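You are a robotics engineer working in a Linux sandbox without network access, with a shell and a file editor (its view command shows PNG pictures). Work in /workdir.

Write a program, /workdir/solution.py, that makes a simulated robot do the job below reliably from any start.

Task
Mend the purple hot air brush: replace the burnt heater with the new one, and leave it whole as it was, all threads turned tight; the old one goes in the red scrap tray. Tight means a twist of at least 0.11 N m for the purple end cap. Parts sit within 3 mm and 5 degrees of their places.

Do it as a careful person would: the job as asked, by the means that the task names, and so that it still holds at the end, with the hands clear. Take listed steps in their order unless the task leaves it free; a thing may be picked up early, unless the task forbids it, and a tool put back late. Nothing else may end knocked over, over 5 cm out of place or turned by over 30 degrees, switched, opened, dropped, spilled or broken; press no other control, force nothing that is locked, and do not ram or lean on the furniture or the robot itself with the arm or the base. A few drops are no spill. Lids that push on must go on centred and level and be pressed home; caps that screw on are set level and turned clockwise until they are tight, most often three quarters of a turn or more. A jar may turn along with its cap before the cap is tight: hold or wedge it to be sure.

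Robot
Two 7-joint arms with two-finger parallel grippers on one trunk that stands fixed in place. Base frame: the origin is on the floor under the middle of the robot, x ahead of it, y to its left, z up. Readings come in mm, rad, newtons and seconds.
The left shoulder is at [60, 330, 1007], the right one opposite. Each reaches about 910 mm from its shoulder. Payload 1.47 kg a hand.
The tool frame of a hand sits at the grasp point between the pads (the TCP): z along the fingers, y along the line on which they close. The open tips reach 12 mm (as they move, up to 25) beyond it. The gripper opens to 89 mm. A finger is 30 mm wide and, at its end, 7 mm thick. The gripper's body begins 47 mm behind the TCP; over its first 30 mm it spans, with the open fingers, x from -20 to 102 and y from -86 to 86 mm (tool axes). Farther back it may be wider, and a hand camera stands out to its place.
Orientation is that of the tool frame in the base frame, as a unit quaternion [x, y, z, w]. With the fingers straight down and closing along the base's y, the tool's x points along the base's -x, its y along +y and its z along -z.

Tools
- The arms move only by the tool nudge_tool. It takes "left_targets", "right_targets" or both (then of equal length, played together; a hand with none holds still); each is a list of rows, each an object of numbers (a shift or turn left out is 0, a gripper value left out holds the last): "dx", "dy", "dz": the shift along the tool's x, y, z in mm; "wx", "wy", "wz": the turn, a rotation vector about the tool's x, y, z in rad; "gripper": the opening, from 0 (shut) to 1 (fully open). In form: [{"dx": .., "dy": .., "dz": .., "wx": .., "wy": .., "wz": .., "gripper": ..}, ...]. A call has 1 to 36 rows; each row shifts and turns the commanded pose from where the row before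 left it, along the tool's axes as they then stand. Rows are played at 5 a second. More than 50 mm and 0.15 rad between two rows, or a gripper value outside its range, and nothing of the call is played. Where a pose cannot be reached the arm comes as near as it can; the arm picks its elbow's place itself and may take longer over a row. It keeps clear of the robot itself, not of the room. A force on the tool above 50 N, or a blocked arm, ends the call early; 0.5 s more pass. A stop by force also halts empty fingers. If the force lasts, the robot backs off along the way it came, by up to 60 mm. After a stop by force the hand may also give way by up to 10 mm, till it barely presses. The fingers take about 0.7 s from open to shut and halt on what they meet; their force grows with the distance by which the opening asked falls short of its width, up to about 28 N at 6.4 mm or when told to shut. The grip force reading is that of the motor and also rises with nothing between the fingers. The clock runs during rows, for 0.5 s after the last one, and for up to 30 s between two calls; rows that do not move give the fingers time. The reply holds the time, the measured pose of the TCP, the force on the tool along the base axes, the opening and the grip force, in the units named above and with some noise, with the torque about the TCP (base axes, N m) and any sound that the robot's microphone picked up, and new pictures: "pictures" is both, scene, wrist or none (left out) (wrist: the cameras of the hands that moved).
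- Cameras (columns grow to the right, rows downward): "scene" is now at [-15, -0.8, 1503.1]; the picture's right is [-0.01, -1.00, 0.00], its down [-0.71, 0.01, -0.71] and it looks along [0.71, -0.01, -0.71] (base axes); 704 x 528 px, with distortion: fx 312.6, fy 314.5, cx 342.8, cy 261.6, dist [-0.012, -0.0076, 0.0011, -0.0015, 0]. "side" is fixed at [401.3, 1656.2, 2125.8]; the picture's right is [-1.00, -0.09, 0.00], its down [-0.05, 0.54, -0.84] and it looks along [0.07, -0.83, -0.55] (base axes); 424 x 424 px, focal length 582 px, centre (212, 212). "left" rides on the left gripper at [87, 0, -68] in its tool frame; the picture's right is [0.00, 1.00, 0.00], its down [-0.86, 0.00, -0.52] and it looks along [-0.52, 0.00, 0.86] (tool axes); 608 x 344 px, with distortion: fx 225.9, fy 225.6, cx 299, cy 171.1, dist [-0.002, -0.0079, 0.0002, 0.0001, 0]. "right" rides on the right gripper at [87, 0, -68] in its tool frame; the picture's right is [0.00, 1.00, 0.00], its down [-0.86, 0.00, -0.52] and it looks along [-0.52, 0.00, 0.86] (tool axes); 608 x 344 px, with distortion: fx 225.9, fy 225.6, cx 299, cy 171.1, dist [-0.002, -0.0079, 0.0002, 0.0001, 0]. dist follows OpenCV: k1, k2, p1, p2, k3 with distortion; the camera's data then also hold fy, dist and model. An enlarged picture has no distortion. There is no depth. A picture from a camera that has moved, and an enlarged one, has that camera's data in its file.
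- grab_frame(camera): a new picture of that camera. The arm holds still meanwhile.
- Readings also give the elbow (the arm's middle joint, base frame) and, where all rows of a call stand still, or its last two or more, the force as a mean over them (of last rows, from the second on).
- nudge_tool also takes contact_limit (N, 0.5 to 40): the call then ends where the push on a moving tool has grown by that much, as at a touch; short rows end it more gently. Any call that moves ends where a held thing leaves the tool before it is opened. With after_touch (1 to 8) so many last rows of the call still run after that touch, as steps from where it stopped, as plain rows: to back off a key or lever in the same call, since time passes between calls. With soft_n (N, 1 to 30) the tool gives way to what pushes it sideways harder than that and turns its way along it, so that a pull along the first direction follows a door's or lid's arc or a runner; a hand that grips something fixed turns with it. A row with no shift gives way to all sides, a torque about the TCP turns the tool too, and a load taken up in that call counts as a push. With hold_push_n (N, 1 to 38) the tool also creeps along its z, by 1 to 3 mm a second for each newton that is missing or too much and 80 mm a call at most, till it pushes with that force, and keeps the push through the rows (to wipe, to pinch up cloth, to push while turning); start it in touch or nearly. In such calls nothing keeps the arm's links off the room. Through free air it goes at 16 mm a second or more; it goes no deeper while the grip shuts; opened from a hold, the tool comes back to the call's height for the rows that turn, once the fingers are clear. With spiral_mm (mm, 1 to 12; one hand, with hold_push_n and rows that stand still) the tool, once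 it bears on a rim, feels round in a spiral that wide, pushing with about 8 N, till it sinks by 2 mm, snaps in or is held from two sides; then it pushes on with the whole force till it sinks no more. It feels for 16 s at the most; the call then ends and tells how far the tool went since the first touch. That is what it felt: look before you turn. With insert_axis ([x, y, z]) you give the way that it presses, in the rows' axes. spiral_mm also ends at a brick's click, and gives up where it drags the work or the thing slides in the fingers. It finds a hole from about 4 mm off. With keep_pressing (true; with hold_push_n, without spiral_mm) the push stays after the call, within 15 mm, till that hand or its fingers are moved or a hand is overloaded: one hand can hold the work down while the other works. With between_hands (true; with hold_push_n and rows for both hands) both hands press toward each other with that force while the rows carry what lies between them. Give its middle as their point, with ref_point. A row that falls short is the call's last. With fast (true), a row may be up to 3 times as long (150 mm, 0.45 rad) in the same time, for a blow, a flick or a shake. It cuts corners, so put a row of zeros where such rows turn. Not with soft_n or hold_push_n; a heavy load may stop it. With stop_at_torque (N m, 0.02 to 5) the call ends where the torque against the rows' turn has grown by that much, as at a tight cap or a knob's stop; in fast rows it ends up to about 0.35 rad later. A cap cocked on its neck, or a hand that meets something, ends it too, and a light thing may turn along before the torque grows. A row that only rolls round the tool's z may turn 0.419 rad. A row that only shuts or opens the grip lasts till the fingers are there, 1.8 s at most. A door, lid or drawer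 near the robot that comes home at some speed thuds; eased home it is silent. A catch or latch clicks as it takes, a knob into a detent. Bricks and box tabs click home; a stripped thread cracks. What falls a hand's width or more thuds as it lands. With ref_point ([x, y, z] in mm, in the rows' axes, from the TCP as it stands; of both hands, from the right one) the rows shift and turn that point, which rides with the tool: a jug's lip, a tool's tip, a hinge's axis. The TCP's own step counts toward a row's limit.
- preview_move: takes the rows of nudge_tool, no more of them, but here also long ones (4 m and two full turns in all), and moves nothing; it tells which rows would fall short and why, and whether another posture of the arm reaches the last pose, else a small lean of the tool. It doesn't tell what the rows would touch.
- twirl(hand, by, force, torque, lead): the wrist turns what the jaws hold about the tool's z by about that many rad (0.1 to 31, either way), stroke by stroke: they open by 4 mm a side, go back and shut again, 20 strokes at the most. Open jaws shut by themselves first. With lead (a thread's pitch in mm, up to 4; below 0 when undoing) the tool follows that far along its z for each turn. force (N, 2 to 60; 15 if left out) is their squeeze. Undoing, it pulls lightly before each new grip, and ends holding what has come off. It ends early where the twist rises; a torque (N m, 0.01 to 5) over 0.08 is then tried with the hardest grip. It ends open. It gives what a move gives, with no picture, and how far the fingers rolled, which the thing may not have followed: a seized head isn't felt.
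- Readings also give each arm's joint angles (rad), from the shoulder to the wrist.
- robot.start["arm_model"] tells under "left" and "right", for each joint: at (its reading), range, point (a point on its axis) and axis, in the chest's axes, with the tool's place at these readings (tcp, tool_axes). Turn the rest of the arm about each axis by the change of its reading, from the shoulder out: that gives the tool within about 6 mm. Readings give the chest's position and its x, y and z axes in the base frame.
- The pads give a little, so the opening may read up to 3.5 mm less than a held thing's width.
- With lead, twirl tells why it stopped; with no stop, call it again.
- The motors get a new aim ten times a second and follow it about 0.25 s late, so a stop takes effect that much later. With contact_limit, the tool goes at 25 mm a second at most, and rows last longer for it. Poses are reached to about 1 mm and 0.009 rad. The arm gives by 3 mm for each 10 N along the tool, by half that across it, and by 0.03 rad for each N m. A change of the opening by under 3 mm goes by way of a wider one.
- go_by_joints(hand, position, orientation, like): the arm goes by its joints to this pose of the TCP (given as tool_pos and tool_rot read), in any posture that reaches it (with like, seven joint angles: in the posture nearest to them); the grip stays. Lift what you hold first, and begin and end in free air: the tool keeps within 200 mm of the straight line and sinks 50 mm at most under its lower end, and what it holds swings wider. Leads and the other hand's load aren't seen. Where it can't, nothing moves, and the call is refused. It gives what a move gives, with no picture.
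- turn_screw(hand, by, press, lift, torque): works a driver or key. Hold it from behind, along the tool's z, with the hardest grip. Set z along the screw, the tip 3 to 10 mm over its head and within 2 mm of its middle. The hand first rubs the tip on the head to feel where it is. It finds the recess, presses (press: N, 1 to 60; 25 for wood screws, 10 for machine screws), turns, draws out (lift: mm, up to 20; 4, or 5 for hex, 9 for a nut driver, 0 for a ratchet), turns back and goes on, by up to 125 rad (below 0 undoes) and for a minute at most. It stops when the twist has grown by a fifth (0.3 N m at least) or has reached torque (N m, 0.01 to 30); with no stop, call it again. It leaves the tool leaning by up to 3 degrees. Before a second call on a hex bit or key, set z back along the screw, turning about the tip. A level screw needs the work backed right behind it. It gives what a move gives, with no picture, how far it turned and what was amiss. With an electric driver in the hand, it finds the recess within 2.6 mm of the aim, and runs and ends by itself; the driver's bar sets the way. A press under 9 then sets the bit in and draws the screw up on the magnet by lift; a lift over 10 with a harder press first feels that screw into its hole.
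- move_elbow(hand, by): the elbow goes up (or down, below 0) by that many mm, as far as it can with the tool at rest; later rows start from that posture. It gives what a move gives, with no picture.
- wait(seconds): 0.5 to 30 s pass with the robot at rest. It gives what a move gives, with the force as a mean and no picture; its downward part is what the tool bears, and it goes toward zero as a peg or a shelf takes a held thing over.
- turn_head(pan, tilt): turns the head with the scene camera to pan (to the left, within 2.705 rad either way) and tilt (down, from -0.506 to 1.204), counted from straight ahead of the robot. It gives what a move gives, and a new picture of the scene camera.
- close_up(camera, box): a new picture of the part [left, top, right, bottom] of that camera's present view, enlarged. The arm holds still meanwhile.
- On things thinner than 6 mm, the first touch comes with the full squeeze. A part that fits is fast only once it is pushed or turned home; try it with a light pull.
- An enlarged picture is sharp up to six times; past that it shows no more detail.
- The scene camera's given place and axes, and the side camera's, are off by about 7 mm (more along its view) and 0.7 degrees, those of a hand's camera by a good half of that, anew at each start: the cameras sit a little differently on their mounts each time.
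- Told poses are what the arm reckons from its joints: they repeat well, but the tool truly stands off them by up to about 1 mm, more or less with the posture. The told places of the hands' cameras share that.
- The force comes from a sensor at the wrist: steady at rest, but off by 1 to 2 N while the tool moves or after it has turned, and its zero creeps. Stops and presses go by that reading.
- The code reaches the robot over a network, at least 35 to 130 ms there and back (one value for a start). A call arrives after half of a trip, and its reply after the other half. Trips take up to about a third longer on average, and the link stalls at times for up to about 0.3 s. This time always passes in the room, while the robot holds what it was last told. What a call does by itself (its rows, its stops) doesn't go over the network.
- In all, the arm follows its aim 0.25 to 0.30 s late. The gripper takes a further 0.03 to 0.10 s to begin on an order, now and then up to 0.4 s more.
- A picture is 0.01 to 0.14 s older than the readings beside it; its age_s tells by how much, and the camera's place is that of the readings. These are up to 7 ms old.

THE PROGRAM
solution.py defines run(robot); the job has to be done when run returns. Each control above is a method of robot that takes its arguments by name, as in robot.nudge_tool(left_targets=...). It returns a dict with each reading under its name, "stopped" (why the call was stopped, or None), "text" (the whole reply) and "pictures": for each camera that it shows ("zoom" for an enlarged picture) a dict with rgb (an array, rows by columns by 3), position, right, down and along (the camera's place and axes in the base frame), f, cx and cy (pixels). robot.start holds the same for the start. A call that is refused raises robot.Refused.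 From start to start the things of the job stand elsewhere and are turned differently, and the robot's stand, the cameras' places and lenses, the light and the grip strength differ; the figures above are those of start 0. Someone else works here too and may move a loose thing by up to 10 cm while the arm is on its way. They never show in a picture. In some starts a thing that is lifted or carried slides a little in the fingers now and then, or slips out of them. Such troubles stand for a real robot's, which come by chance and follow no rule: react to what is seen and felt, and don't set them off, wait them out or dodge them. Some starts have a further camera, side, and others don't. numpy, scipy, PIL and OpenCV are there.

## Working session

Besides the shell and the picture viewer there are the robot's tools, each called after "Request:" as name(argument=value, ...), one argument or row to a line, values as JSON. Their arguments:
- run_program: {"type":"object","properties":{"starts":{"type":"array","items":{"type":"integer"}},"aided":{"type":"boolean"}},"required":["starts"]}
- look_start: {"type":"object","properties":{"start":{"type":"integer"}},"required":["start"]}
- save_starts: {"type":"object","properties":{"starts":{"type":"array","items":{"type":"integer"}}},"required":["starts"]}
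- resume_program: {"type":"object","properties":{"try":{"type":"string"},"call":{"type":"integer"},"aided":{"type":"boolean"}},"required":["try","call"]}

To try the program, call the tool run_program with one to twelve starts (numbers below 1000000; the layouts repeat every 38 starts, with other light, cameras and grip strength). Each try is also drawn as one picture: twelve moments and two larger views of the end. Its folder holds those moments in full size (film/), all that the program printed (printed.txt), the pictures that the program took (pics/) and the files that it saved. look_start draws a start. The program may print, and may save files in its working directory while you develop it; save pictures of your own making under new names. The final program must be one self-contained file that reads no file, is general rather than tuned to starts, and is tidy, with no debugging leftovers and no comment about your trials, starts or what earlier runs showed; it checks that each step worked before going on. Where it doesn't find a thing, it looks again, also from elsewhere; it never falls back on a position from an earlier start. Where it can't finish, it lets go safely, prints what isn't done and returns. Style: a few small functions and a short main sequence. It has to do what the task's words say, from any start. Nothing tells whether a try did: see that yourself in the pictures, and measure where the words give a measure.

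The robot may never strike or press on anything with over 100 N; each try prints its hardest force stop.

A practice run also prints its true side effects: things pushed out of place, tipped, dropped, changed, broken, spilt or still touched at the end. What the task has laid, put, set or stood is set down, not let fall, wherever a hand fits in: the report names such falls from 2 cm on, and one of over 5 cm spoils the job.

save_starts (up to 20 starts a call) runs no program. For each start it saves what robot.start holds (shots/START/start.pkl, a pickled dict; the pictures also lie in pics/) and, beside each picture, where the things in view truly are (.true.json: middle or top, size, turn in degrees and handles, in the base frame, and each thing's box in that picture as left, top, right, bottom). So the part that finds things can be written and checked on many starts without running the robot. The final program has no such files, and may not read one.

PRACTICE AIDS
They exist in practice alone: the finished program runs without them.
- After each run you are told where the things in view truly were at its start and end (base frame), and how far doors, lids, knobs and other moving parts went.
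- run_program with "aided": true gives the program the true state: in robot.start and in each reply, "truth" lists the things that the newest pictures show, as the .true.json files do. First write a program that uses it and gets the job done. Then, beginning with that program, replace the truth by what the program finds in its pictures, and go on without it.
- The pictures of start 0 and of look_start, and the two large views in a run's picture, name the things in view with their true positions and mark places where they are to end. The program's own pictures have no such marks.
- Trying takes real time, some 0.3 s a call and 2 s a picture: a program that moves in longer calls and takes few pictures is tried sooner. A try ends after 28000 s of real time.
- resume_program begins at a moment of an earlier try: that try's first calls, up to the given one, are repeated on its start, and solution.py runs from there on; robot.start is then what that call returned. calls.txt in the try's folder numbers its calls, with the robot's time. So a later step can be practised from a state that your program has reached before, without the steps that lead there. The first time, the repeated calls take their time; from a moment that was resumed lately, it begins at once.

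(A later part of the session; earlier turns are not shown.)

```bash
cd /workdir; ls; ls dev | head -100; wc -l dev/main.py solution.py; sed -n 1,400p dev/main.py
```

```text
dev
pics
runs
shots
solution.py
start0
b.sh
c.sh
cal.pkl
e1.py
e10.py
e11.py
e12.py
e13.py
e14.py
e15.py
e16.py
e2.py
e3.py
e4.py
e5.py
e6.py
e7.py
e8.py
e9.py
ed.py
fk.py
fv.py
hooks.py
lg.py
lib0.py
m.png
m1.png
main.py
main_v1.py
main_v10.py
main_v11.py
main_v2.py
main_v3.py
main_v4.py
main_v5.py
main_v6.py
main_v7.py
main_v8.py
main_v9.py
mont.py
p.sh
s.sh
s2.sh
t1.py
t10.py
t11.py
t12.py
t13.py
t14.py
t15.py
t16.py
t17.py
t18.py
t19.py
t2.py
t20.py
t21.pkl
t21.py
t22.py
t23.py
t24.py
t25.py
t26.py
t27.py
t28.py
t29.py
t3.py
t30.py
t31.py
t4.py
t5.py
t6.py
t7.py
t8.py
t9.py
util.py
vis.py
x1.py
x2.py
x3.py
x4.py
x5.py
x6.py
x7.py
x8.py
  1131 dev/main.py
  1189 solution.py
  2320 total
"""Replace the burnt heater of a hot air brush that stands in its holder on a green mat.

Heater, mica sleeve, air diffuser and bristle barrel are threaded on a rod and held by the end cap.
Lengths are in mm and angles in degrees. A part's place is its foot, the middle of its lower end.
A hand's pose is (x, y, z, heading, tilt): the fingers point down and lean by tilt toward the
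heading, which is the side of the hand that carries the camera.
"""
import itertools
import re
from contextlib import suppress
from dataclasses import dataclass, replace
from functools import cache, partial

import cv2
import numpy as np
from scipy import ndimage
from scipy.interpolate import NearestNDInterpolator
from scipy.optimize import least_squares, minimize
from scipy.spatial.transform import Rotation

EX, EY, UP = np.eye(3)
RISE, TURN = np.eye(5)[2:4]
RANDOM = np.random.default_rng(0)

TABLE, MAT, TRAY_FLOOR, TRAY_RIM, THREAD = 750, 762, 766, 792, 974  # heights over the floor
CRUISE = MAT + 105  # what travels sideways stays above this, and so above any part on the mat
PITCH = 0.8     # of the cap's thread
TIGHT = 0.16    # N m on the cap, with a margin over the 0.11 asked for
MARGIN = 20     # that a travelling hand keeps from things
SLACK = 16      # by which the fingers open wider than a part
EYE = 87, 0, -68  # of a hand's camera, in the tool's frame
GIVE = 0.7      # mm by which the arm yields to a newton
LOOKOUTS = (-120, -120, 80), (-120, 150, 80), (-180, 0, 80), (-20, 230, 80)  # to search from, counted from the rod
SURE = 1.45     # how much better than usual a part must match where its place was not known

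# Colours as the least and greatest hue, saturation and value; hues run from -40 to 320.
MAT_RGB = 88, 120, 105  # in neutral light
GREEN = (115, 0.14, 0.2), (195, 1, 1)
RED = (-20, 0.42, 0.2), (13, 1, 1)
PURPLE = (230, 0.14, 0.12), (305, 1, 1)
ORANGE = (10, 0.52, 0.25), (42, 1, 1)
TAN = (25, 0.12, 0.1), (90, 0.5, 1)
WHITE = (-40, 0, 0.4), (320, 0.22, 1)
GREY = (-40, 0, 0.15), (320, 0.2, 2)
DARK = (-40, 0, 0), (320, 1, 0.38)


class Setback(Exception):
    """A step did not work; it may be tried again."""


class Stuck(Setback):
    """A hand cannot get to its goal from where it is."""


def require(condition, complaint, kind=Setback):
    if not condition:
        raise kind(complaint)


def cheapest(options, complaint):
    """What follows the least cost among tuples that begin with one."""
    cost, *choice = min(options, key=lambda option: option[0], default=[np.inf])
    require(cost < np.inf, complaint)
    return choice


@dataclass(eq=False)
class Part:
    """A round part; heights count from its foot."""
    name: str
    profile: list       # (height, radius) along its outside
    rims: list          # (height, radius) of the circles that show as edges
    colour: tuple
    match: float        # least edge match at which it counts as seen
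    width: float = 0    # between the fingers
    depth: float = 3    # of the tool's point under its top, when it is held
    seat: float = 0     # its foot on the brush, over the lower end of the rod's thread
    bristles: float = 0  # how far they stand out
    ignored: float = -1  # edges below this height are not fitted

    @property
    def length(self):
        return self.profile[-1][0]

    @property
    def radius(self):
        return self.profile[0][1] + self.bristles

    @property
    def taper(self):
        return (self.profile[-2][1] - self.profile[0][1]) / self.length

    @property
    def squat(self):
        return self.length < self.width


CAP = Part("end cap", [(0, 17.1), (18, 17.1), (25, 14.1)],
           [(0, 3.15), (0, 17.1), (19, 16.7), (25, 14.1)], PURPLE, 0.22, width=34, seat=2.5)
BARREL = Part("bristle barrel", [(0, 17.55), (100, 17.55)],
              [(0, 17.55), (100, 17.55), (100, 3.15)], DARK, 0.19, width=47, depth=20, seat=-100, bristles=6)
DIFFUSER = Part("air diffuser", [(0, 13.05), (9, 13.05), (15, 10.2)],
                [(0, 3.15), (0, 13.05), (9, 13.05), (15, 10.2), (15, 3.15)], ORANGE, 0.29, width=26, seat=-20)
SLEEVE = Part("mica sleeve", [(0, 12.45), (76, 12.45)],
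              [(0, 12.45), (76, 12.45), (76, 11.05)], TAN, 0.26, width=24, seat=-96)
HEATER = Part("new heater", [(0, 13.35), (4, 13.35), (4.1, 9.2), (66, 9.2), (76, 5.5)],
              [(0, 13.35), (4, 13.35), (76, 5.5), (76, 3.15)], WHITE, 0.26, width=19, seat=-100)
BURNT = replace(HEATER, name="burnt heater", colour=DARK)
TIP = Part("rod's thread", [(0.7, 2.45), (7, 2.45), (8, 1.45)], [(0.7, 2.45), (7, 2.45)], WHITE, 0.28)
# How parts look when they lie. The shiny barrel then mirrors the room instead of the mat, and shows a dark ring.
LYING = {CAP: replace(CAP, match=0.18), DIFFUSER: replace(DIFFUSER, match=0.2),
         BARREL: replace(BARREL, match=0.21, colour=GREY, rims=BARREL.rims + [(97, 17.55)])}


# Seeing

def unit(vectors):
    return vectors / np.linalg.norm(vectors, axis=-1, keepdims=True)


def bearing(vectors):
    return np.degrees(np.arctan2(vectors[..., 1], vectors[..., 0]))


def square_to(axes, vectors):
    """The directions at right angles to the axes that come nearest to the vectors."""
    return unit(np.cross(axes, np.cross(vectors, axes)))


def grid(low, high, step, height):
    """Level points between two corners, in rows along x and columns along y."""
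    x, y = np.mgrid[low[0]:high[0]:step, low[1]:high[1]:step]
    return np.dstack([x, y, np.full(x.shape, float(height))])


class View:
    """A picture with its camera."""

    def __init__(self, picture, mount_error):
        told = np.array([picture[key] for key in ("right", "down", "along")])
        self.eye = picture["position"] + mount_error[:3] @ told
        self.axes = Rotation.from_rotvec(mount_error[3:]).as_matrix() @ told
        self.picture, self.rgb, self.f = picture, picture["rgb"], picture["f"]
        self.size, self.gain = np.array(self.rgb.shape[1::-1]), 1

    def project(self, points):
        local = (points - self.eye) @ self.axes.T
        return (self.picture["cx"], self.picture["cy"]) + self.f * local[..., :2] / np.maximum(local[..., 2:], 1)

    def covers(self, points):
        pixels = self.project(points)
        return ((pixels > 0) & (pixels < self.size)).all(-1)

    def sample(self, image, points):
        """An image's values at a two-dimensional array of points."""
        return cv2.remap(image, self.project(points).astype(np.float32), None, cv2.INTER_LINEAR)

    def balanced(self, brush):
        """This view, with its colours corrected by the mat around the brush."""
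        cells = grid(brush - (60, 200, 0), brush + (150, 200, 0), 6, MAT)
        self.gain = MAT_RGB / np.median(self.sample(self.rgb, cells)[self.covers(cells)], axis=0)
        return self

    def mask(self, colour):
        hsv = cv2.cvtColor(np.float32(cv2.blur(self.rgb, (3, 3)) / 255 * self.gain), cv2.COLOR_RGB2HSV)
        hsv[..., 0] = (hsv[..., 0] + 40) % 360 - 40
        return ((hsv >= colour[0]) & (hsv <= colour[1])).all(2).astype(np.float32)

    def edges(self, point, blur):
        """The products gx gx, gx gy and gy gy of the colour gradients, blurred by so many mm at the point."""
        blur = max(0.8, blur * self.f / np.linalg.norm(point - self.eye))
        image = cv2.GaussianBlur(np.log(self.rgb.astype(np.float32) + 25), None, blur)
        gx, gy = (cv2.Sobel(image, -1, *order, scale=0.31 * blur) for order in ((1, 0), (0, 1)))
        return np.dstack([(gx * gx).sum(2), (gx * gy).sum(2), (gy * gy).sum(2)])


def outline(part, foot, axis, view):
    """Points on the part's visible edges, and the edges' directions."""
    side = np.cross(axis, view.eye - foot + 1e-3)
    distance, side = np.linalg.norm(side), unit(side)
    front = np.cross(side, axis)
    points, tangents = [], []
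    for height, radius in part.rims:
        angle = np.linspace(0, 2 * np.pi, int(24 + 2 * radius), endpoint=False)[:, None]
        points.append(foot + height * axis + radius * (np.cos(angle) * front + np.sin(angle) * side))
        tangents.append(np.cos(angle) * side - np.sin(angle) * front)
    for (low, radius), (high, upper) in zip(part.profile, part.profile[1:]):
        if radius == upper and distance > 2 * radius:
            heights = np.linspace(low, high, int(4 + (high - low) / 5))[:, None]
            cos = radius / distance
            for sin in np.sqrt(1 - cos ** 2) * np.array([-1, 1]):
                points.append(foot + heights * axis + radius * (cos * front + sin * side))
                tangents.append(np.tile(axis, (len(heights), 1)))
    points, tangents = np.vstack(points), np.vstack(tangents)
    sight = points - foot + np.geomspace(1, 110, 40)[:, None, None] * unit(view.eye - points)
    solid = np.interp(sight @ axis, *np.transpose(part.profile), left=0, right=0)
    shown = (np.linalg.norm(np.cross(sight, axis), axis=-1) > solid - 0.2).all(0)
    shown &= (points - foot) @ axis > part.ignored
    return points[shown], tangents[shown]


def edge_match(part, foot, axis, view, edges, hinge=EY):
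    """A function that rates changes of the part's pose (a shift, and a lean in rad about its top) from 0 to 1."""
    points, tangents = outline(part, foot, axis, view)
    tx, ty = unit(view.project(points + 0.1 * tangents) - view.project(points)).T
    normals = np.stack([ty * ty, -2 * tx * ty, tx * tx], 1)
    swing = np.cross(hinge, points - foot - part.length * axis)

    def rate(changes):
        g = view.sample(edges, points + changes[:, None, :3] + changes[:, None, 3:] * swing)
        across = np.abs((g * normals).sum(-1))
        edge = np.maximum(0, np.sqrt(across) - 1.5 * np.sqrt(np.abs(g[..., 0] + g[..., 2] - across)))
        return (edge / (edge + 0.15)).mean(1)
    return rate


def shift(direction, step, span):
    """A freedom for fit: one step as a change of pose, and how many to try either way."""
    return [*(step * direction), 0], int(span / step)


def lean(part, step, span):
    """A freedom for fit that swings the part's foot."""
    return [0, 0, 0, step / part.length], int(span / step)


def fit(part, foot, axis, views, freedoms, hinge=EY):
    """Fit the part's edges to the views; gives its foot, its axis and the match."""
    steps = np.array([step for step, _ in freedoms], float)
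    trials = np.array(list(itertools.product(*(range(-n, n + 1) for _, n in freedoms))))
    for blur in (0.5, 0.3, 0.15):
        top = foot + part.length * axis
        rates = [edge_match(part, foot, axis, view, view.edges(top, blur), hinge) for view in views]

        def match(counts):
            return np.mean([rate(counts @ steps) for rate in rates], axis=0)
        scores = np.concatenate([match(chunk) for chunk in np.array_split(trials, len(trials) // 2000 + 1)])
        simplex = trials[scores.argmax()] + 0.5 * np.eye(len(steps) + 1, len(steps), -1)
        best = minimize(lambda counts: -match(counts[None])[0], simplex[0], method="Nelder-Mead",
                        options=dict(initial_simplex=simplex, xatol=0.02, fatol=1e-4))
        change = best.x @ steps
        axis = Rotation.from_rotvec(hinge * change[3]).apply(axis)
        foot, trials = top + change[:3] - part.length * axis, np.zeros((1, len(steps)))
    return foot, axis, -best.fun


def see(part, foot, views, spread, rise=0):
    """The foot of the upright part, within spread sideways and rise in height of a guess, or None."""
    freedoms = [shift(EX, 1, spread), shift(EY, 1, spread)]
    if rise:
        freedoms.append(shift(UP, 1 if len(views) > 1 else 3, rise))
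    foot, _, match = fit(part, foot, UP, views, freedoms)
    return foot if match > part.match else None


def fit_loose(part, foot, axis, views, mat):
    """Fit the part either way round, on the mat or the table before it; two views also tell if it lies aslant."""
    middles, axes = [foot + part.length / 2 * axis], [UP, -UP] if part.squat else [UP]
    freedoms = [shift(EX, 1, 6), shift(EY, 1, 6)]
    if abs(axis[2]) < 0.9:
        slopes = (0, -0.15, 0.15, -0.3, 0.3) if len(views) > 1 else (0,)
        axes = [unit(axis * (way, way, 0) + (part.taper + slope) * UP) for way in (1, -1) for slope in slopes]
        freedoms = [shift(axis, 2, 14), shift(np.cross(UP, axis), 1.5, 14), lean(part, 2, 10)]
    if len(views) > 1:
        freedoms.append(shift(UP, 3, 15))
    elif middles[0][0] < mat[0, 0]:
        ray = middles[0] - views[0].eye
        middles.append(middles[0] + (TABLE - MAT) * ray / ray[2])
    return max((fit(part, middle - part.length / 2 * axis, axis, views, freedoms, UP)
                for middle, axis in itertools.product(middles, axes)), key=lambda found: found[2])


def scan(part, axes, view, low, high):
    """Feet, axes and scores where a wide view looks like the part between two corners, the likeliest first."""
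    edges, mask, found = view.edges(low, 0.5), view.mask(part.colour), []
    changes = np.array([(x, y, 0, 0) for x in range(-20, 20, 2) for y in range(-20, 20, 2)], float)
    probes = np.array([(along, aside) for aside in (-0.25, 0.25, -0.9, 0.9) for along in (0.2, 0.4, 0.6, 0.8, 0.95)])
    for axis in axes:
        for tile in grid(low, high + 20, 40, MAT + (1 - axis[2]) * part.width / 2).reshape(-1, 3):
            points = tile + probes @ (part.length * axis, part.width * unit(np.cross(axis, view.eye - tile)))
            inside, beside = view.sample(mask, points + changes[:, None, :3]).reshape(len(changes), 2, -1).mean(2).T
            if inside.max() > 0.35 and view.covers(points).all():
                scores = (inside > 0.35) * (edge_match(part, tile, axis, view, edges)(changes) + (inside - beside) / 4)
                found.append((tile + changes[scores.argmax(), :3], axis, scores.max()))
    return sorted((guess for guess in found if guess[2] > 0.4), key=lambda guess: -guess[2])


class Camera:
    def __init__(self, robot, name):
        self.robot, self.name = robot, name
        self.told = robot.start["pictures"][name]
        self.mount_error = np.zeros(6)

    def look(self, points, margin):
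        """A close-up of the points, with so many mm around them."""
        view, points = View(self.told, self.mount_error), np.reshape(points, (-1, 3))
        pixels = view.project(points)
        extent = np.ptp(pixels, axis=0) + 2 * margin * view.f / np.linalg.norm(points - view.eye, axis=1).min()
        size = view.size * np.clip((extent / view.size).max(), 1 / 6, 1)
        corner = np.clip((pixels.min(0) + pixels.max(0) - size) / 2, 0, view.size - size)
        reply = self.robot.close_up(camera=self.name, box=[int(edge) for edge in (*corner, *(corner + size))])
        return View(reply["pictures"]["zoom"], self.mount_error)

    def look_at(self, part, foot, spread, axis=UP):
        return self.look([foot, foot + part.length * axis], part.width / 2 + spread)

    def find(self, part, foot, spread, rise=0):
        return see(part, foot, [self.look_at(part, foot, spread + 4)], spread, rise)

    def calibrate(self, views, cap, doubt, spread=20):
        """Learn how the camera sits on its mount from views of the cap, known to within doubt; gives its foot."""
        feet = [see(CAP, cap, [view], spread, 12) for view in views]
        seen = [(view.picture, view.axes @ (foot + 15 * UP - view.eye))
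                for view, foot in zip(views, feet) if foot is not None]
        require(len(seen) > 0.7 * len(views), f"the {self.name} camera does not see the end cap")

        def misfit(guess):
            terms = [(guess[:3] - cap) / (doubt, doubt, 0.3), guess[3:6] / 4, guess[6:] / 0.007]
            for picture, middle in seen:
                view, ray = View(picture, guess[3:]), unit(middle)
                error = view.axes @ (guess[:3] + 15 * UP - view.eye) - middle
                terms += [np.cross(error, ray) / 0.3, [error @ ray * 135 ** 2 / (middle @ middle)]]
            return np.concatenate(terms)
        best = least_squares(misfit, np.r_[cap, self.mount_error], loss="soft_l1", f_scale=2).x
        self.mount_error = best[3:]
        return best[:3]


# Moving

def attitude(poses):
    """The tool's axes at one pose or several."""
    heading, tilt = poses[..., 3], poses[..., 4]
    return Rotation.from_euler("xyz", np.stack([180 + 0 * tilt, -tilt, heading], -1), degrees=True).as_matrix()


def fingertips(tilt):
    """How far the tilted fingers reach below the tool's point."""
    return 25 * np.cos(np.radians(tilt)) + 15 * np.sin(np.radians(abs(tilt)))


def pads(part, poses):
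    """Where the two open fingers are that reach for the part."""
    return np.array([poses[..., :3] + attitude(poses) @ (0, side * (part.width + SLACK) / 2, 12) for side in (-1, 1)])


def grasp_pose(part, foot, heading, tilt, back=0):
    """Where a hand holds the part by its upper end, with the fingertips above its foot, or so much farther back."""
    pose = np.r_[foot + max(part.length - part.depth, fingertips(tilt) + 3) * UP, heading, tilt]
    return pose - np.r_[back * attitude(pose)[:, 2], 0, 0]


def righting_grips(part, foot, axis):
    """Ways to take a fallen part: the part as it is held, the pose, and the tilt to put it down at.

    That tilt is the pose's own, or one that raises the part's top by a quarter turn.
    """
    inverted, yaw = axis[2] < -0.9, bearing(axis)
    table = foot[2] + part.length * min(axis[2] - part.taper, 0) - (0 if inverted else part.radius)
    along, aside = np.r_[axis[:2], 0, 0, 0], np.r_[-axis[1], axis[0], 0, 0, 0]
    for turn, tilt in itertools.product(range(-360, 361, 20 if inverted else 90), (-30, -20, 0, 20, 40, 55, 62)):
        pose = np.r_[foot[:2], table + fingertips(tilt) + 2, yaw + turn, tilt]
        pose[:2] -= 14 * attitude(pose)[:2, 2]
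        if inverted or turn % 180 == 0:
            upper = pose + max(part.length - 32, part.length / 2) * along
            yield from ((part, pose + part.length / 4 * along, tilt), (part, upper, tilt))
            if not 0 <= tilt <= 40 and (inverted or (turn % 360 == 0) == (tilt < 0)):
                yield part, upper, tilt - 90 * np.sign(tilt)
        elif part.length < 80:  # by its two ends
            for offset in (-7, 7):
                yield replace(part, width=part.length), pose + part.length / 2 * along + offset * aside, tilt


class Hand:
    POSTURE = [1.1, 0.5, -1.1, 1.5, 0.5, 1.3, 0.0]  # joint angles in rad

    def __init__(self, robot, side):
        self.robot, self.side = robot, side
        self.sign = 1 if side == "left" else -1
        self.shoulder = np.array([60, 330 * self.sign, 1007])
        self.home = np.array([320, 430 * self.sign, 1120, 0, 10.0])
        self.camera = Camera(robot, side)
        self.load = self.hold = None  # the part in the fingers; its foot and axis in the tool's frame
        self.latched = False          # whether the load was heard to snap into a catch, and not to pop out again
        self.origin = self.aim = self.tool(robot.start)
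        self.read(robot.start)

    def tool(self, reply):
        return np.array(reply[self.side + "_tool_pos"]), Rotation.from_quat(reply[self.side + "_tool_rot"]).as_matrix()

    def read(self, reply):
        self.position, self.axes = self.tool(reply)
        self.width = reply[self.side + "_gripper_width"]
        self.force = np.array(reply[self.side + "_contact_force"])
        self.twist = reply[self.side + "_torque"][2]
        self.roll = self.sign * np.degrees(reply[self.side + "_joint angles"][6])
        for sound in re.findall("heard:.*(snap|pop)", reply["text"]):
            self.latched = sound == "snap"
        first, turn = self.robot.start["pictures"][self.side], self.axes @ self.origin[1].T
```

```bash
cd /workdir; sed -n 400,800p dev/main.py
```

```text
        first, turn = self.robot.start["pictures"][self.side], self.axes @ self.origin[1].T
        self.camera.told = dict(first, position=self.position + turn @ (first["position"] - self.origin[0]),
                                **{key: turn @ first[key] for key in ("right", "down", "along")})
        return reply

    def nudge(self, rows, **options):
        """Play rows; tells whether they ran to their end."""
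        return not self.read(self.robot.nudge_tool(**{self.side + "_targets": rows}, **options))["stopped"]

    def azimuth(self, points):
        return bearing(points[..., :3] - self.shoulder)

    @property
    def pose(self):
        """The commanded pose, its heading counted the way that the wrist has turned."""
        _, pitch, heading = Rotation.from_matrix(self.aim[1]).as_euler("xyz", degrees=True)
        turns = round((self.azimuth(self.position) + self.roll - heading) / 360)
        return np.r_[self.aim[0], heading + 360 * turns, -pitch]

    @property
    def foot(self):
        return self.position + self.axes @ self.hold[0]

    @property
    def upright(self):
        """The tilt at which the load hangs upright."""
        return np.degrees(np.arctan2(self.hold[1, 0], -self.hold[1, 2]))

    @property
    def unloaded(self):
        """Where the tool would be if nothing pushed on it."""
        return self.position - GIVE * self.force * (np.linalg.norm(self.force) > 2.5)

    def move(self, goal, step=40, **options):
        """Go straight to a pose in rows of at most step; tells whether nothing stopped the hand."""
        change, turn = goal - self.pose, 20 if "fast" in options else 7
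        count = int(max(np.linalg.norm(change[:3]) / step, np.hypot(*change[3:]) / turn))
        rows, (position, axes) = [], self.aim
        for pose in np.linspace(self.pose, goal, count + 2)[1:]:
            row = np.r_[(pose[:3] - position) @ axes, Rotation.from_matrix(axes.T @ attitude(pose)).as_rotvec()]
            pieces = int(np.degrees(np.linalg.norm(row[3:])) / (turn + 1)) + 1  # a hand that is rolled over needs more
            rows += pieces * [dict(zip(("dx", "dy", "dz", "wx", "wy", "wz"), (row / pieces).tolist()))]
            position, axes = pose[:3], attitude(pose)
        free = all(self.nudge(rows[first:first + 36], **options) for first in range(0, len(rows), 36))
        reached = self.unloaded if free else self.position
        trust = 0.3 if free and np.linalg.norm(reached - position) < 2 else 1
        self.aim = (position + trust * (reached - position),
                    Rotation.from_matrix([axes, self.axes]).mean([1 - trust, trust]).as_matrix())
        if self.load and self.width < self.load.width - 6:
            lost = self.load
            self.open(lost.width + SLACK)
            raise Setback(f"the {lost.name} slipped out of the fingers")
        return free

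    def go(self, goal, step=40, **options):
        """Move, and make sure that the hand gets there."""
        for _ in range(2):
            require(self.move(goal, step, **options), f"the {self.side} hand was stopped on its way")
            if np.linalg.norm(self.position - goal[:3]) < 2:
                return
        require(np.linalg.norm(self.position - goal[:3]) < 6, f"the {self.side} hand fell short", Stuck)

    def unwind(self, pose):
        """Go to the pose in a posture that is far from the joints' limits; tells whether the arm could."""
        try:
            self.read(self.robot.go_by_joints(hand=self.side, position=pose[:3].tolist(), like=self.POSTURE,
                                              orientation=Rotation.from_matrix(attitude(pose)).as_quat().tolist()))
        except self.robot.Refused:
            return False
        self.aim = self.position, self.axes
        return True

    def open(self, width):
        self.load = None
        self.nudge([dict(gripper=min(width / 89, 1))])

    def close_on(self, part, foot, axis=UP):
        self.nudge([dict(gripper=0)])
        if abs(self.width - part.width) > 4:
            self.open(part.width + SLACK)
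            raise Setback(f"the fingers missed the {part.name}")
        self.load, self.latched = part, False
        self.note_hold(foot, axis)

    def note_hold(self, foot, axis):
        self.hold = np.array([foot - self.position, axis]) @ self.axes
        self.hold[:, 1] = round(self.hold[1, 1]) * np.array([-self.load.length / 2, 1])  # the fingers centre the load

    def check_load(self):
        """See how the part sits in the fingers; it may have slid."""
        part, foot, axis, hinge = self.load, self.foot, self.axes @ self.hold[1], self.axes[:, 1]
        views, ahead = [self.camera.look_at(part, foot, 14, axis)], np.cross(hinge, axis)
        kept = fit(part, foot, axis, views, [shift(hinge, 1, 1), shift(ahead, 1, 2)])
        freedoms = [shift(hinge, 1, 0), shift(ahead, 1, 12), shift(axis, 3, 14 + part.depth / 2),
                    lean(part, 1.5, part.length / 5)]
        slid = fit(part, foot - 0.9 * part.depth * axis, axis, views, freedoms, hinge)
        foot, axis, _ = slid if slid[2] > kept[2] + 0.1 else kept
        self.note_hold(foot, axis)

    def placing(self, foot, heading):
        """The pose that holds the load upright with its foot there."""
        pose = np.r_[foot, heading, self.upright]
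        return pose - np.r_[attitude(pose) @ self.hold[0], 0, 0]

    def lower(self, by, push=3.5, step=1.5):
        """Go down slowly until something pushes back; tells whether it did."""
        return not self.move(self.pose - by * RISE, step, contact_limit=push)

    def feel_for_hole(self):
        self.move(self.pose + 2 * RISE)
        self.nudge([{}] * 3, hold_push_n=8, spiral_mm=5, insert_axis=(-UP @ self.axes).tolist())
        self.aim = self.unloaded, self.axes
        self.ease()

    def ease(self):
        """Stop pushing."""
        self.move(np.r_[self.position, self.pose[3:]])

    def lift(self, by, pull):
        """Raise the load unless that takes more than the pull; tells whether it came free."""
        return self.move(self.pose + 8 * RISE, pull / 7, contact_limit=pull) and \
            self.move(self.pose + max(by - 8, 0) * RISE, 5, contact_limit=pull)

    def press_home(self):
        """Press the load into its catch; where no snap is heard, try it with a pull."""
        self.lower(10, 8, 0.7)
        self.ease()
        if not self.latched:
            require(not self.lift(8, 3), f"the {self.load.name} has not snapped in")
            self.lower(10, 8, 0.7)
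            self.ease()

    def wring(self, heading):
        """Turn the load clockwise in small steps until it resists, and let go; gives the twist that it bore."""
        part, foot = self.load, self.foot
        self.open(part.width + SLACK)  # the sensor's zero drifts as the hand turns, so twists count from the open hand
        twists = [self.twist]
        self.close_on(part, foot)
        while self.pose[3] > heading + 6 and min(twists[-2:]) < twists[0] + TIGHT:
            self.move(self.pose - 6 * TURN)
            twists.append(self.twist)
        self.open(part.width + SLACK)
        return twists[-1] - self.twist

    def forearm(self, poses):
        """Where the wrist and the raised elbow are at these poses."""
        along, elbow = attitude(poses)[..., 2], np.zeros(3)
        flange = poses[..., :3] - 247 * along - self.shoulder
        for _ in range(2):
            wrist = flange + 76 * square_to(along, elbow - flange)
            stretch = np.linalg.norm(wrist, axis=-1, keepdims=True)
            cos = np.clip((stretch ** 2 + 298 ** 2 - 351 ** 2) / (2 * 298 * stretch), -1, 1)
            elbow = 298 * (cos * unit(wrist) + np.sqrt(1 - cos ** 2) * square_to(wrist, UP))
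        return wrist + self.shoulder, elbow + self.shoulder

    def spare_reach(self, poses):
        """How much farther the arm could stretch, or its wrist turn or straighten, at these poses."""
        wrist, elbow = self.forearm(poses)
        bend = np.degrees(np.arccos((unit(wrist - elbow) * attitude(poses)[..., 2]).sum(-1)))
        return np.min([643 - np.linalg.norm(wrist - self.shoulder, axis=-1),
                       140 - np.abs(poses[..., 3] - self.azimuth(poses)), bend - 15], axis=0)

    def balls(self, poses, opening):
        """For each pose the centres of balls that cover the forearm, the hand and its load; and their radii."""
        bars = [((x, -y, z), (x, y, z), radius) for x, y, z, radius in (
            (0, opening / 2, 11, 15), (0, opening / 2 + 12, -17, 16), (0, 36 + 0.38 * opening, -50, 18),  # fingers
            (3, 28, -72, 26), (0, 16, -105, 38), (-36, 15, -102, 22))]                                    # body
        bars += [((89, 0, -84), (86, 0, -108), 19), ((86, 0, -112), (30, 0, -112), 15),                   # camera
                 ((0, 0, -180), (0, 0, -260), 55)]                                                        # wrist
        if self.load:
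            radius = self.load.radius
            bars.append(((1, radius) @ self.hold, (1, self.load.length) @ self.hold, radius))
        axes = attitude(poses)
        bars = [(*(poses[:, :3] + axes @ end for end in ends), radius) for *ends, radius in bars]
        bars.append((*self.forearm(poses), 80))
        return np.hstack([np.linspace(a, b, 7, axis=1) for a, b, _ in bars]), np.repeat([bar[2] for bar in bars], 7)


def route(start, goal, clearance):
    """Poses that lead from start to goal, as clear of things as those two allow."""
    ends = np.array([start, goal])
    gaps = clearance(ends)
    slopes = 0.1 - gaps.clip(max=0) / 100  # at which the wanted gap grows away from the ends

    def free(a, b):
        poses = np.linspace(a, b, int(np.linalg.norm(b - a) / 8) + 2)
        wanted = (gaps + slopes * np.linalg.norm(poses[:, None] - ends, axis=2)).min(1)
        return (clearance(poses) > np.minimum(wanted, MARGIN) - 2).all()

    require(gaps[1] > 2, "there is no room for the hand")
    if free(start, goal):
        return [goal]
    low, high = ends.min(0) - (150, 150, 0, 20, 0), ends.max(0) + (100, 150, 100, 20, 0)
    low[4], high[4] = min(low[4], 10), max(high[4], 10)
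    vias = RANDOM.uniform(low, high, (800, 5))
    vias = vias[clearance(vias) > gaps.min().clip(2, MARGIN)]
    firsts, lasts = ([via for via in vias if free(end, via)] for end in ends)
    ways = np.reshape([(start, a, b, goal) for a in firsts for b in lasts], (-1, 4, 5))
    for way in ways[np.argsort(np.linalg.norm(np.diff(ways, axis=1), axis=2).sum(1))][:5000]:
        if free(way[1], way[2]):
            return way[2:] if (way[1] == way[2]).all() else way[1:]
    raise Stuck("there is no clear way for the hand")


# The job

class Bench:
    """What is known of the bench, and the steps of the repair."""

    def __init__(self, robot):
        self.robot = robot
        self.hands = [Hand(robot, "left"), Hand(robot, "right")]
        self.head = Camera(robot, "scene")
        self.rod = None     # the lower end of the rod's thread
        self.bare = None    # the map of the mat as it was found
        self.feet = {}      # of the parts whose place is known
        self.turn = 0       # the hands' preferred heading, off the arm's line
        self.tried = []     # where fingers have reached down for or with a fallen part
        self.lookouts = itertools.cycle(LOOKOUTS)

    def hands_near(self, point):
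        return sorted(self.hands, key=lambda hand: np.linalg.norm(point - hand.shoulder))

    @property
    def main(self):
        """The hand that does the fine work on the brush."""
        return self.hands_near(self.rod)[0]

    @property
    def mat(self):
        """Its least and greatest corner."""
        return np.array([self.bare.tree.mins, self.bare.tree.maxes])

    def seat(self, part):
        return self.rod + part.seat * UP

    def on_rod(self, points):
        return np.linalg.norm((points - self.rod)[..., :2], axis=-1).min() < 20

    def shift_rod(self, rod):
        self.feet.update({part: foot + rod - self.rod for part, foot in self.feet.items() if self.on_rod(foot)})
        self.rod = rod

    # Finding things

    def find_brush(self):
        """Look for a purple cap over a barrel that is not, a purple handle and the green mat."""
        cells = grid((380, -450), (900, 450), 3, 0)
        pan, tilt = self.robot.start["head pan, tilt"]
        for turn in (0, 0.4, -0.4):
            self.head.told = self.robot.turn_head(pan=pan + turn, tilt=tilt)["pictures"]["scene"]
            view = self.head.look([cells + MAT * UP, cells + (THREAD + 30) * UP], 0)
            purple, green = view.mask(PURPLE), view.mask(GREEN)
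            probes = [(purple, y, THREAD + z) for y in (-9, 9) for z in (6, 14, 22, -130, -145)]
            probes += [(1 - purple, y, THREAD + z) for y, z in ((-28, 14), (28, 14), (0, 50), (0, -35), (0, -70))]
            probes += [(green, y, MAT) for y in (-70, -45, 45, 70)]
            score = np.mean([view.sample(mask, cells + (0, y, z)) for mask, y, z in probes], axis=0)
            guess = cells.reshape(-1, 3)[ndimage.gaussian_filter(score, 1.5).argmax()] + THREAD * UP
            cap = self.head.find(CAP, guess, 20) if score.max() > 0.7 else None
            if cap is not None:
                return cap
        raise Setback("the brush is not in sight")

    def patch(self, colour, height):
        """Cells around the brush, and which of them the head sees in large patches of that colour."""
        cells = grid(self.rod - (170, 400, 0), self.rod + (270, 400, 0), 4, height)
        view = self.head.look(cells, 0).balanced(self.rod)
        labels, _ = ndimage.label(ndimage.binary_opening(view.sample(view.mask(colour), cells) > 0.5))
        sizes = np.bincount(labels[np.abs(cells[..., 1] - self.rod[1]) < 270], minlength=labels.max() + 1)
        return cells, (labels > 0) & (sizes[labels] > 200)

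    def find_mat(self):
        """A map of the mat's bare cells, with how far it is bare around each."""
        cells, green = self.patch(GREEN, MAT)
        require(green.sum() > 3000, "the mat is not in sight")
        return NearestNDInterpolator(cells[green], 4 * ndimage.distance_transform_edt(green)[green])

    def find_tray(self):
        cells, red = self.patch(RED, (TRAY_FLOOR + TRAY_RIM) / 2)
        require(red.sum() > 400, "the scrap tray is not in sight")
        return np.r_[cv2.minEnclosingCircle(cells[red][:, :2].astype(np.float32))[0], TRAY_FLOOR]

    def free_spots(self, hand):
        """Bare places on the mat with room for the hand around them, the roomiest on that hand's side first."""
        bare = self.bare if hand.load else self.find_mat()  # an arm at work hides the mat
        cells = bare.points
        room = [bare.values, np.linalg.norm((cells - self.rod)[:, :2], axis=1) / 3]
        room += [np.linalg.norm(cells - place, axis=1) / 2 for place in (hand.position, *self.feet.values())]
        room += [np.abs(cells[:, 1] - corner[1]) / 1.4 for corner in self.mat]
        room.append(np.where(hand.sign * (cells[:, 1] - self.rod[1]) > 0, 44, 33))
        room = np.min(room, axis=0)
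        require(room.max() > 28, "there is no free place on the mat")
        order = np.argsort(0.03 * np.linalg.norm(cells - hand.shoulder, axis=1) - room)
        return cells[order][room[order] > 28]

    def views_from(self, hand, position, attitudes, points, margin):
        """Close-ups from a position, at the attitudes (heading off the arm's line, tilt) or the nearest that serve."""
        hand.open(80)
        poses = np.array([np.r_[position, hand.azimuth(position) + turn, tilt]
                          for turn in range(-90, 91, 10) for tilt in range(0, 61, 5)])
        hidden = self.gaps(position + np.linspace(attitude(poses) @ EYE, -110 * UP, 20)).min(0) < 10
        awkward, views = 1000 * hidden + 10 * np.maximum(MARGIN - self.clearance(hand, poses), 0), []
        for turn, tilt in attitudes:
            costs = awkward + np.abs(poses[:, 3:] - (hand.azimuth(position) + turn, tilt)) @ (1, 1.5)
            self.travel(hand, poses[costs.argmin()])
            views.append(hand.camera.look(points, margin))
        return views

    def sight_rod(self):
        """Measure the rod's tip, unless the cap hides it, for the brush shifts in its holder; gives the views."""
        ends = self.rod - 25 * UP, self.rod + 25 * UP
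        views = self.views_from(self.main, self.rod + 72 * UP, [(-60, 0), (60, 0)], ends, 21)
        rod = see(TIP, self.rod + 2 * UP, views, 12, 5)
        if rod is not None:
            self.shift_rod(rod)
        return views

    def find_on_rod(self, part):
        views = self.sight_rod()
        foot = see(replace(part, ignored=part.length - 26, match=0.22), self.seat(part) + 6 * UP, views, 4, 10)
        return foot if foot is not None and foot[2] > self.seat(part)[2] - 4 else None

    def search(self, part, axes):
        """Look for a part from several places over the mat; gives its foot and axis, or None."""
        hand, region = self.main, self.mat + ((-110, -20, 0), (20, 10, 0))
        for offset in itertools.islice(self.lookouts, len(LOOKOUTS)):
            position = self.rod + offset
            view, = self.views_from(hand, position, [(-hand.azimuth(position), 35)], region, 80)
            guesses = [(foot, axis, score) for foot, axis, score in scan(part, axes, view.balanced(self.rod), *region)
                       if foot[1] < region[1, 1] and not self.on_rod(np.linspace(view.eye, foot))
                       and all(np.linalg.norm(foot - other) > 20 for other in self.feet.values())]
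            found = []
            for foot, axis, score in guesses[:4]:
                foot, axis, match = fit_loose(part, foot, axis, [hand.camera.look_at(part, foot, 14, axis)], self.mat)
                if match > SURE * part.match:
                    found.append((foot, axis, score + match))
            if found:
                return max(found, key=lambda guess: guess[2])[:2]
        return None

    def note(self, part, foot):
        """Keep where a part was seen, or forget its place if it was not."""
        self.feet.pop(part, None)
        require(foot is not None, f"the {part.name} is not where it should be")
        self.feet[part] = foot
        return foot

    def seek(self, part):
        """The part's foot and axis; unless they are known, it is sought standing, then on the rod, then lying."""
        if part in self.feet:
            return self.feet[part], UP
        foot, axis = self.search(part, [UP]) or (self.find_on_rod(part), UP)
        if foot is not None:
            return self.note(part, foot) if axis[2] > 0.9 else foot, axis
        axes = [(np.cos(yaw), np.sin(yaw), part.taper) for yaw in np.radians(range(0, 360, 8))]
        lying = self.search(LYING.get(part, part), unit(np.array(axes)))
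        require(lying, f"the {part.name} is nowhere in sight")
        return lying

    def locate(self, part):
        """Where the part stands; if it has fallen over, it is stood up first."""
        foot, axis = self.seek(part)
        return foot if axis[2] > 0.9 else self.stand_up(part, foot, axis)

    def in_tray(self, part):
        foot, axis = self.seek(part)
        self.clear_hands()
        return np.linalg.norm((foot + part.length / 2 * axis - self.find_tray())[:2]) < 55

    # Getting about

    def gaps(self, points, grasping=None):
        """How far the points are from the things around, other than a part that is being grasped."""
        x, y, z = np.moveaxis(points, -1, 0)
        posts = [(self.rod + 8 * UP, 3), (self.rod - 100 * UP, 22), (self.rod - 170 * UP, 30)]  # rod, handle, holder
        posts += [(foot + part.length * UP, part.width / 2) for part, foot in self.feet.items() if part is not grasping]
        aside, over = np.stack([(np.hypot(x - top[0], y - top[1]) - radius, z - top[2]) for top, radius in posts], 1)
        gaps = np.where((aside > 0) & (over > 0), np.hypot(aside, over), np.maximum(aside, over))
        low, high = self.mat + [[-35], [65]]  # a wall stands behind the mat, the leaflet to its right
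        return np.min([*gaps, high[0] - x, np.max([y - low[1], low[0] - x, z - MAT - 270], axis=0)], axis=0)

    def clearance(self, hand, poses, grasping=None):
        """For each pose the least gap between the hand and the things around it; less than MARGIN out of reach."""
        centres, radii = hand.balls(poses, grasping.width + SLACK if grasping else hand.width)
        gaps = self.gaps(centres, grasping)
        if not grasping:
            gaps = np.minimum(gaps, centres[..., 2] - CRUISE + MARGIN)
        return np.minimum((gaps - radii).min(1), MARGIN + 2 * hand.spare_reach(poses))

    def clutter(self, part, poses):
        """A cost for each pose where the fingers that reach for the part come near a peg or the like on the mat."""
        return 3 * np.maximum(18 - self.bare(pads(part, poses)).min(0), 0)

    def above(self, hand, pose):
        """The pose raised until the hand and its load are clear."""
        lifts = np.arange(0, 180, 3)
        gaps = self.clearance(hand, pose + np.outer(lifts, RISE))
        return pose + lifts[(np.minimum(gaps, MARGIN) - 0.1 * lifts).argmax()] * RISE

    def travel(self, hand, goal):
        """Rise clear and go to where the goal lies straight below, with the other hand out of the way."""
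```

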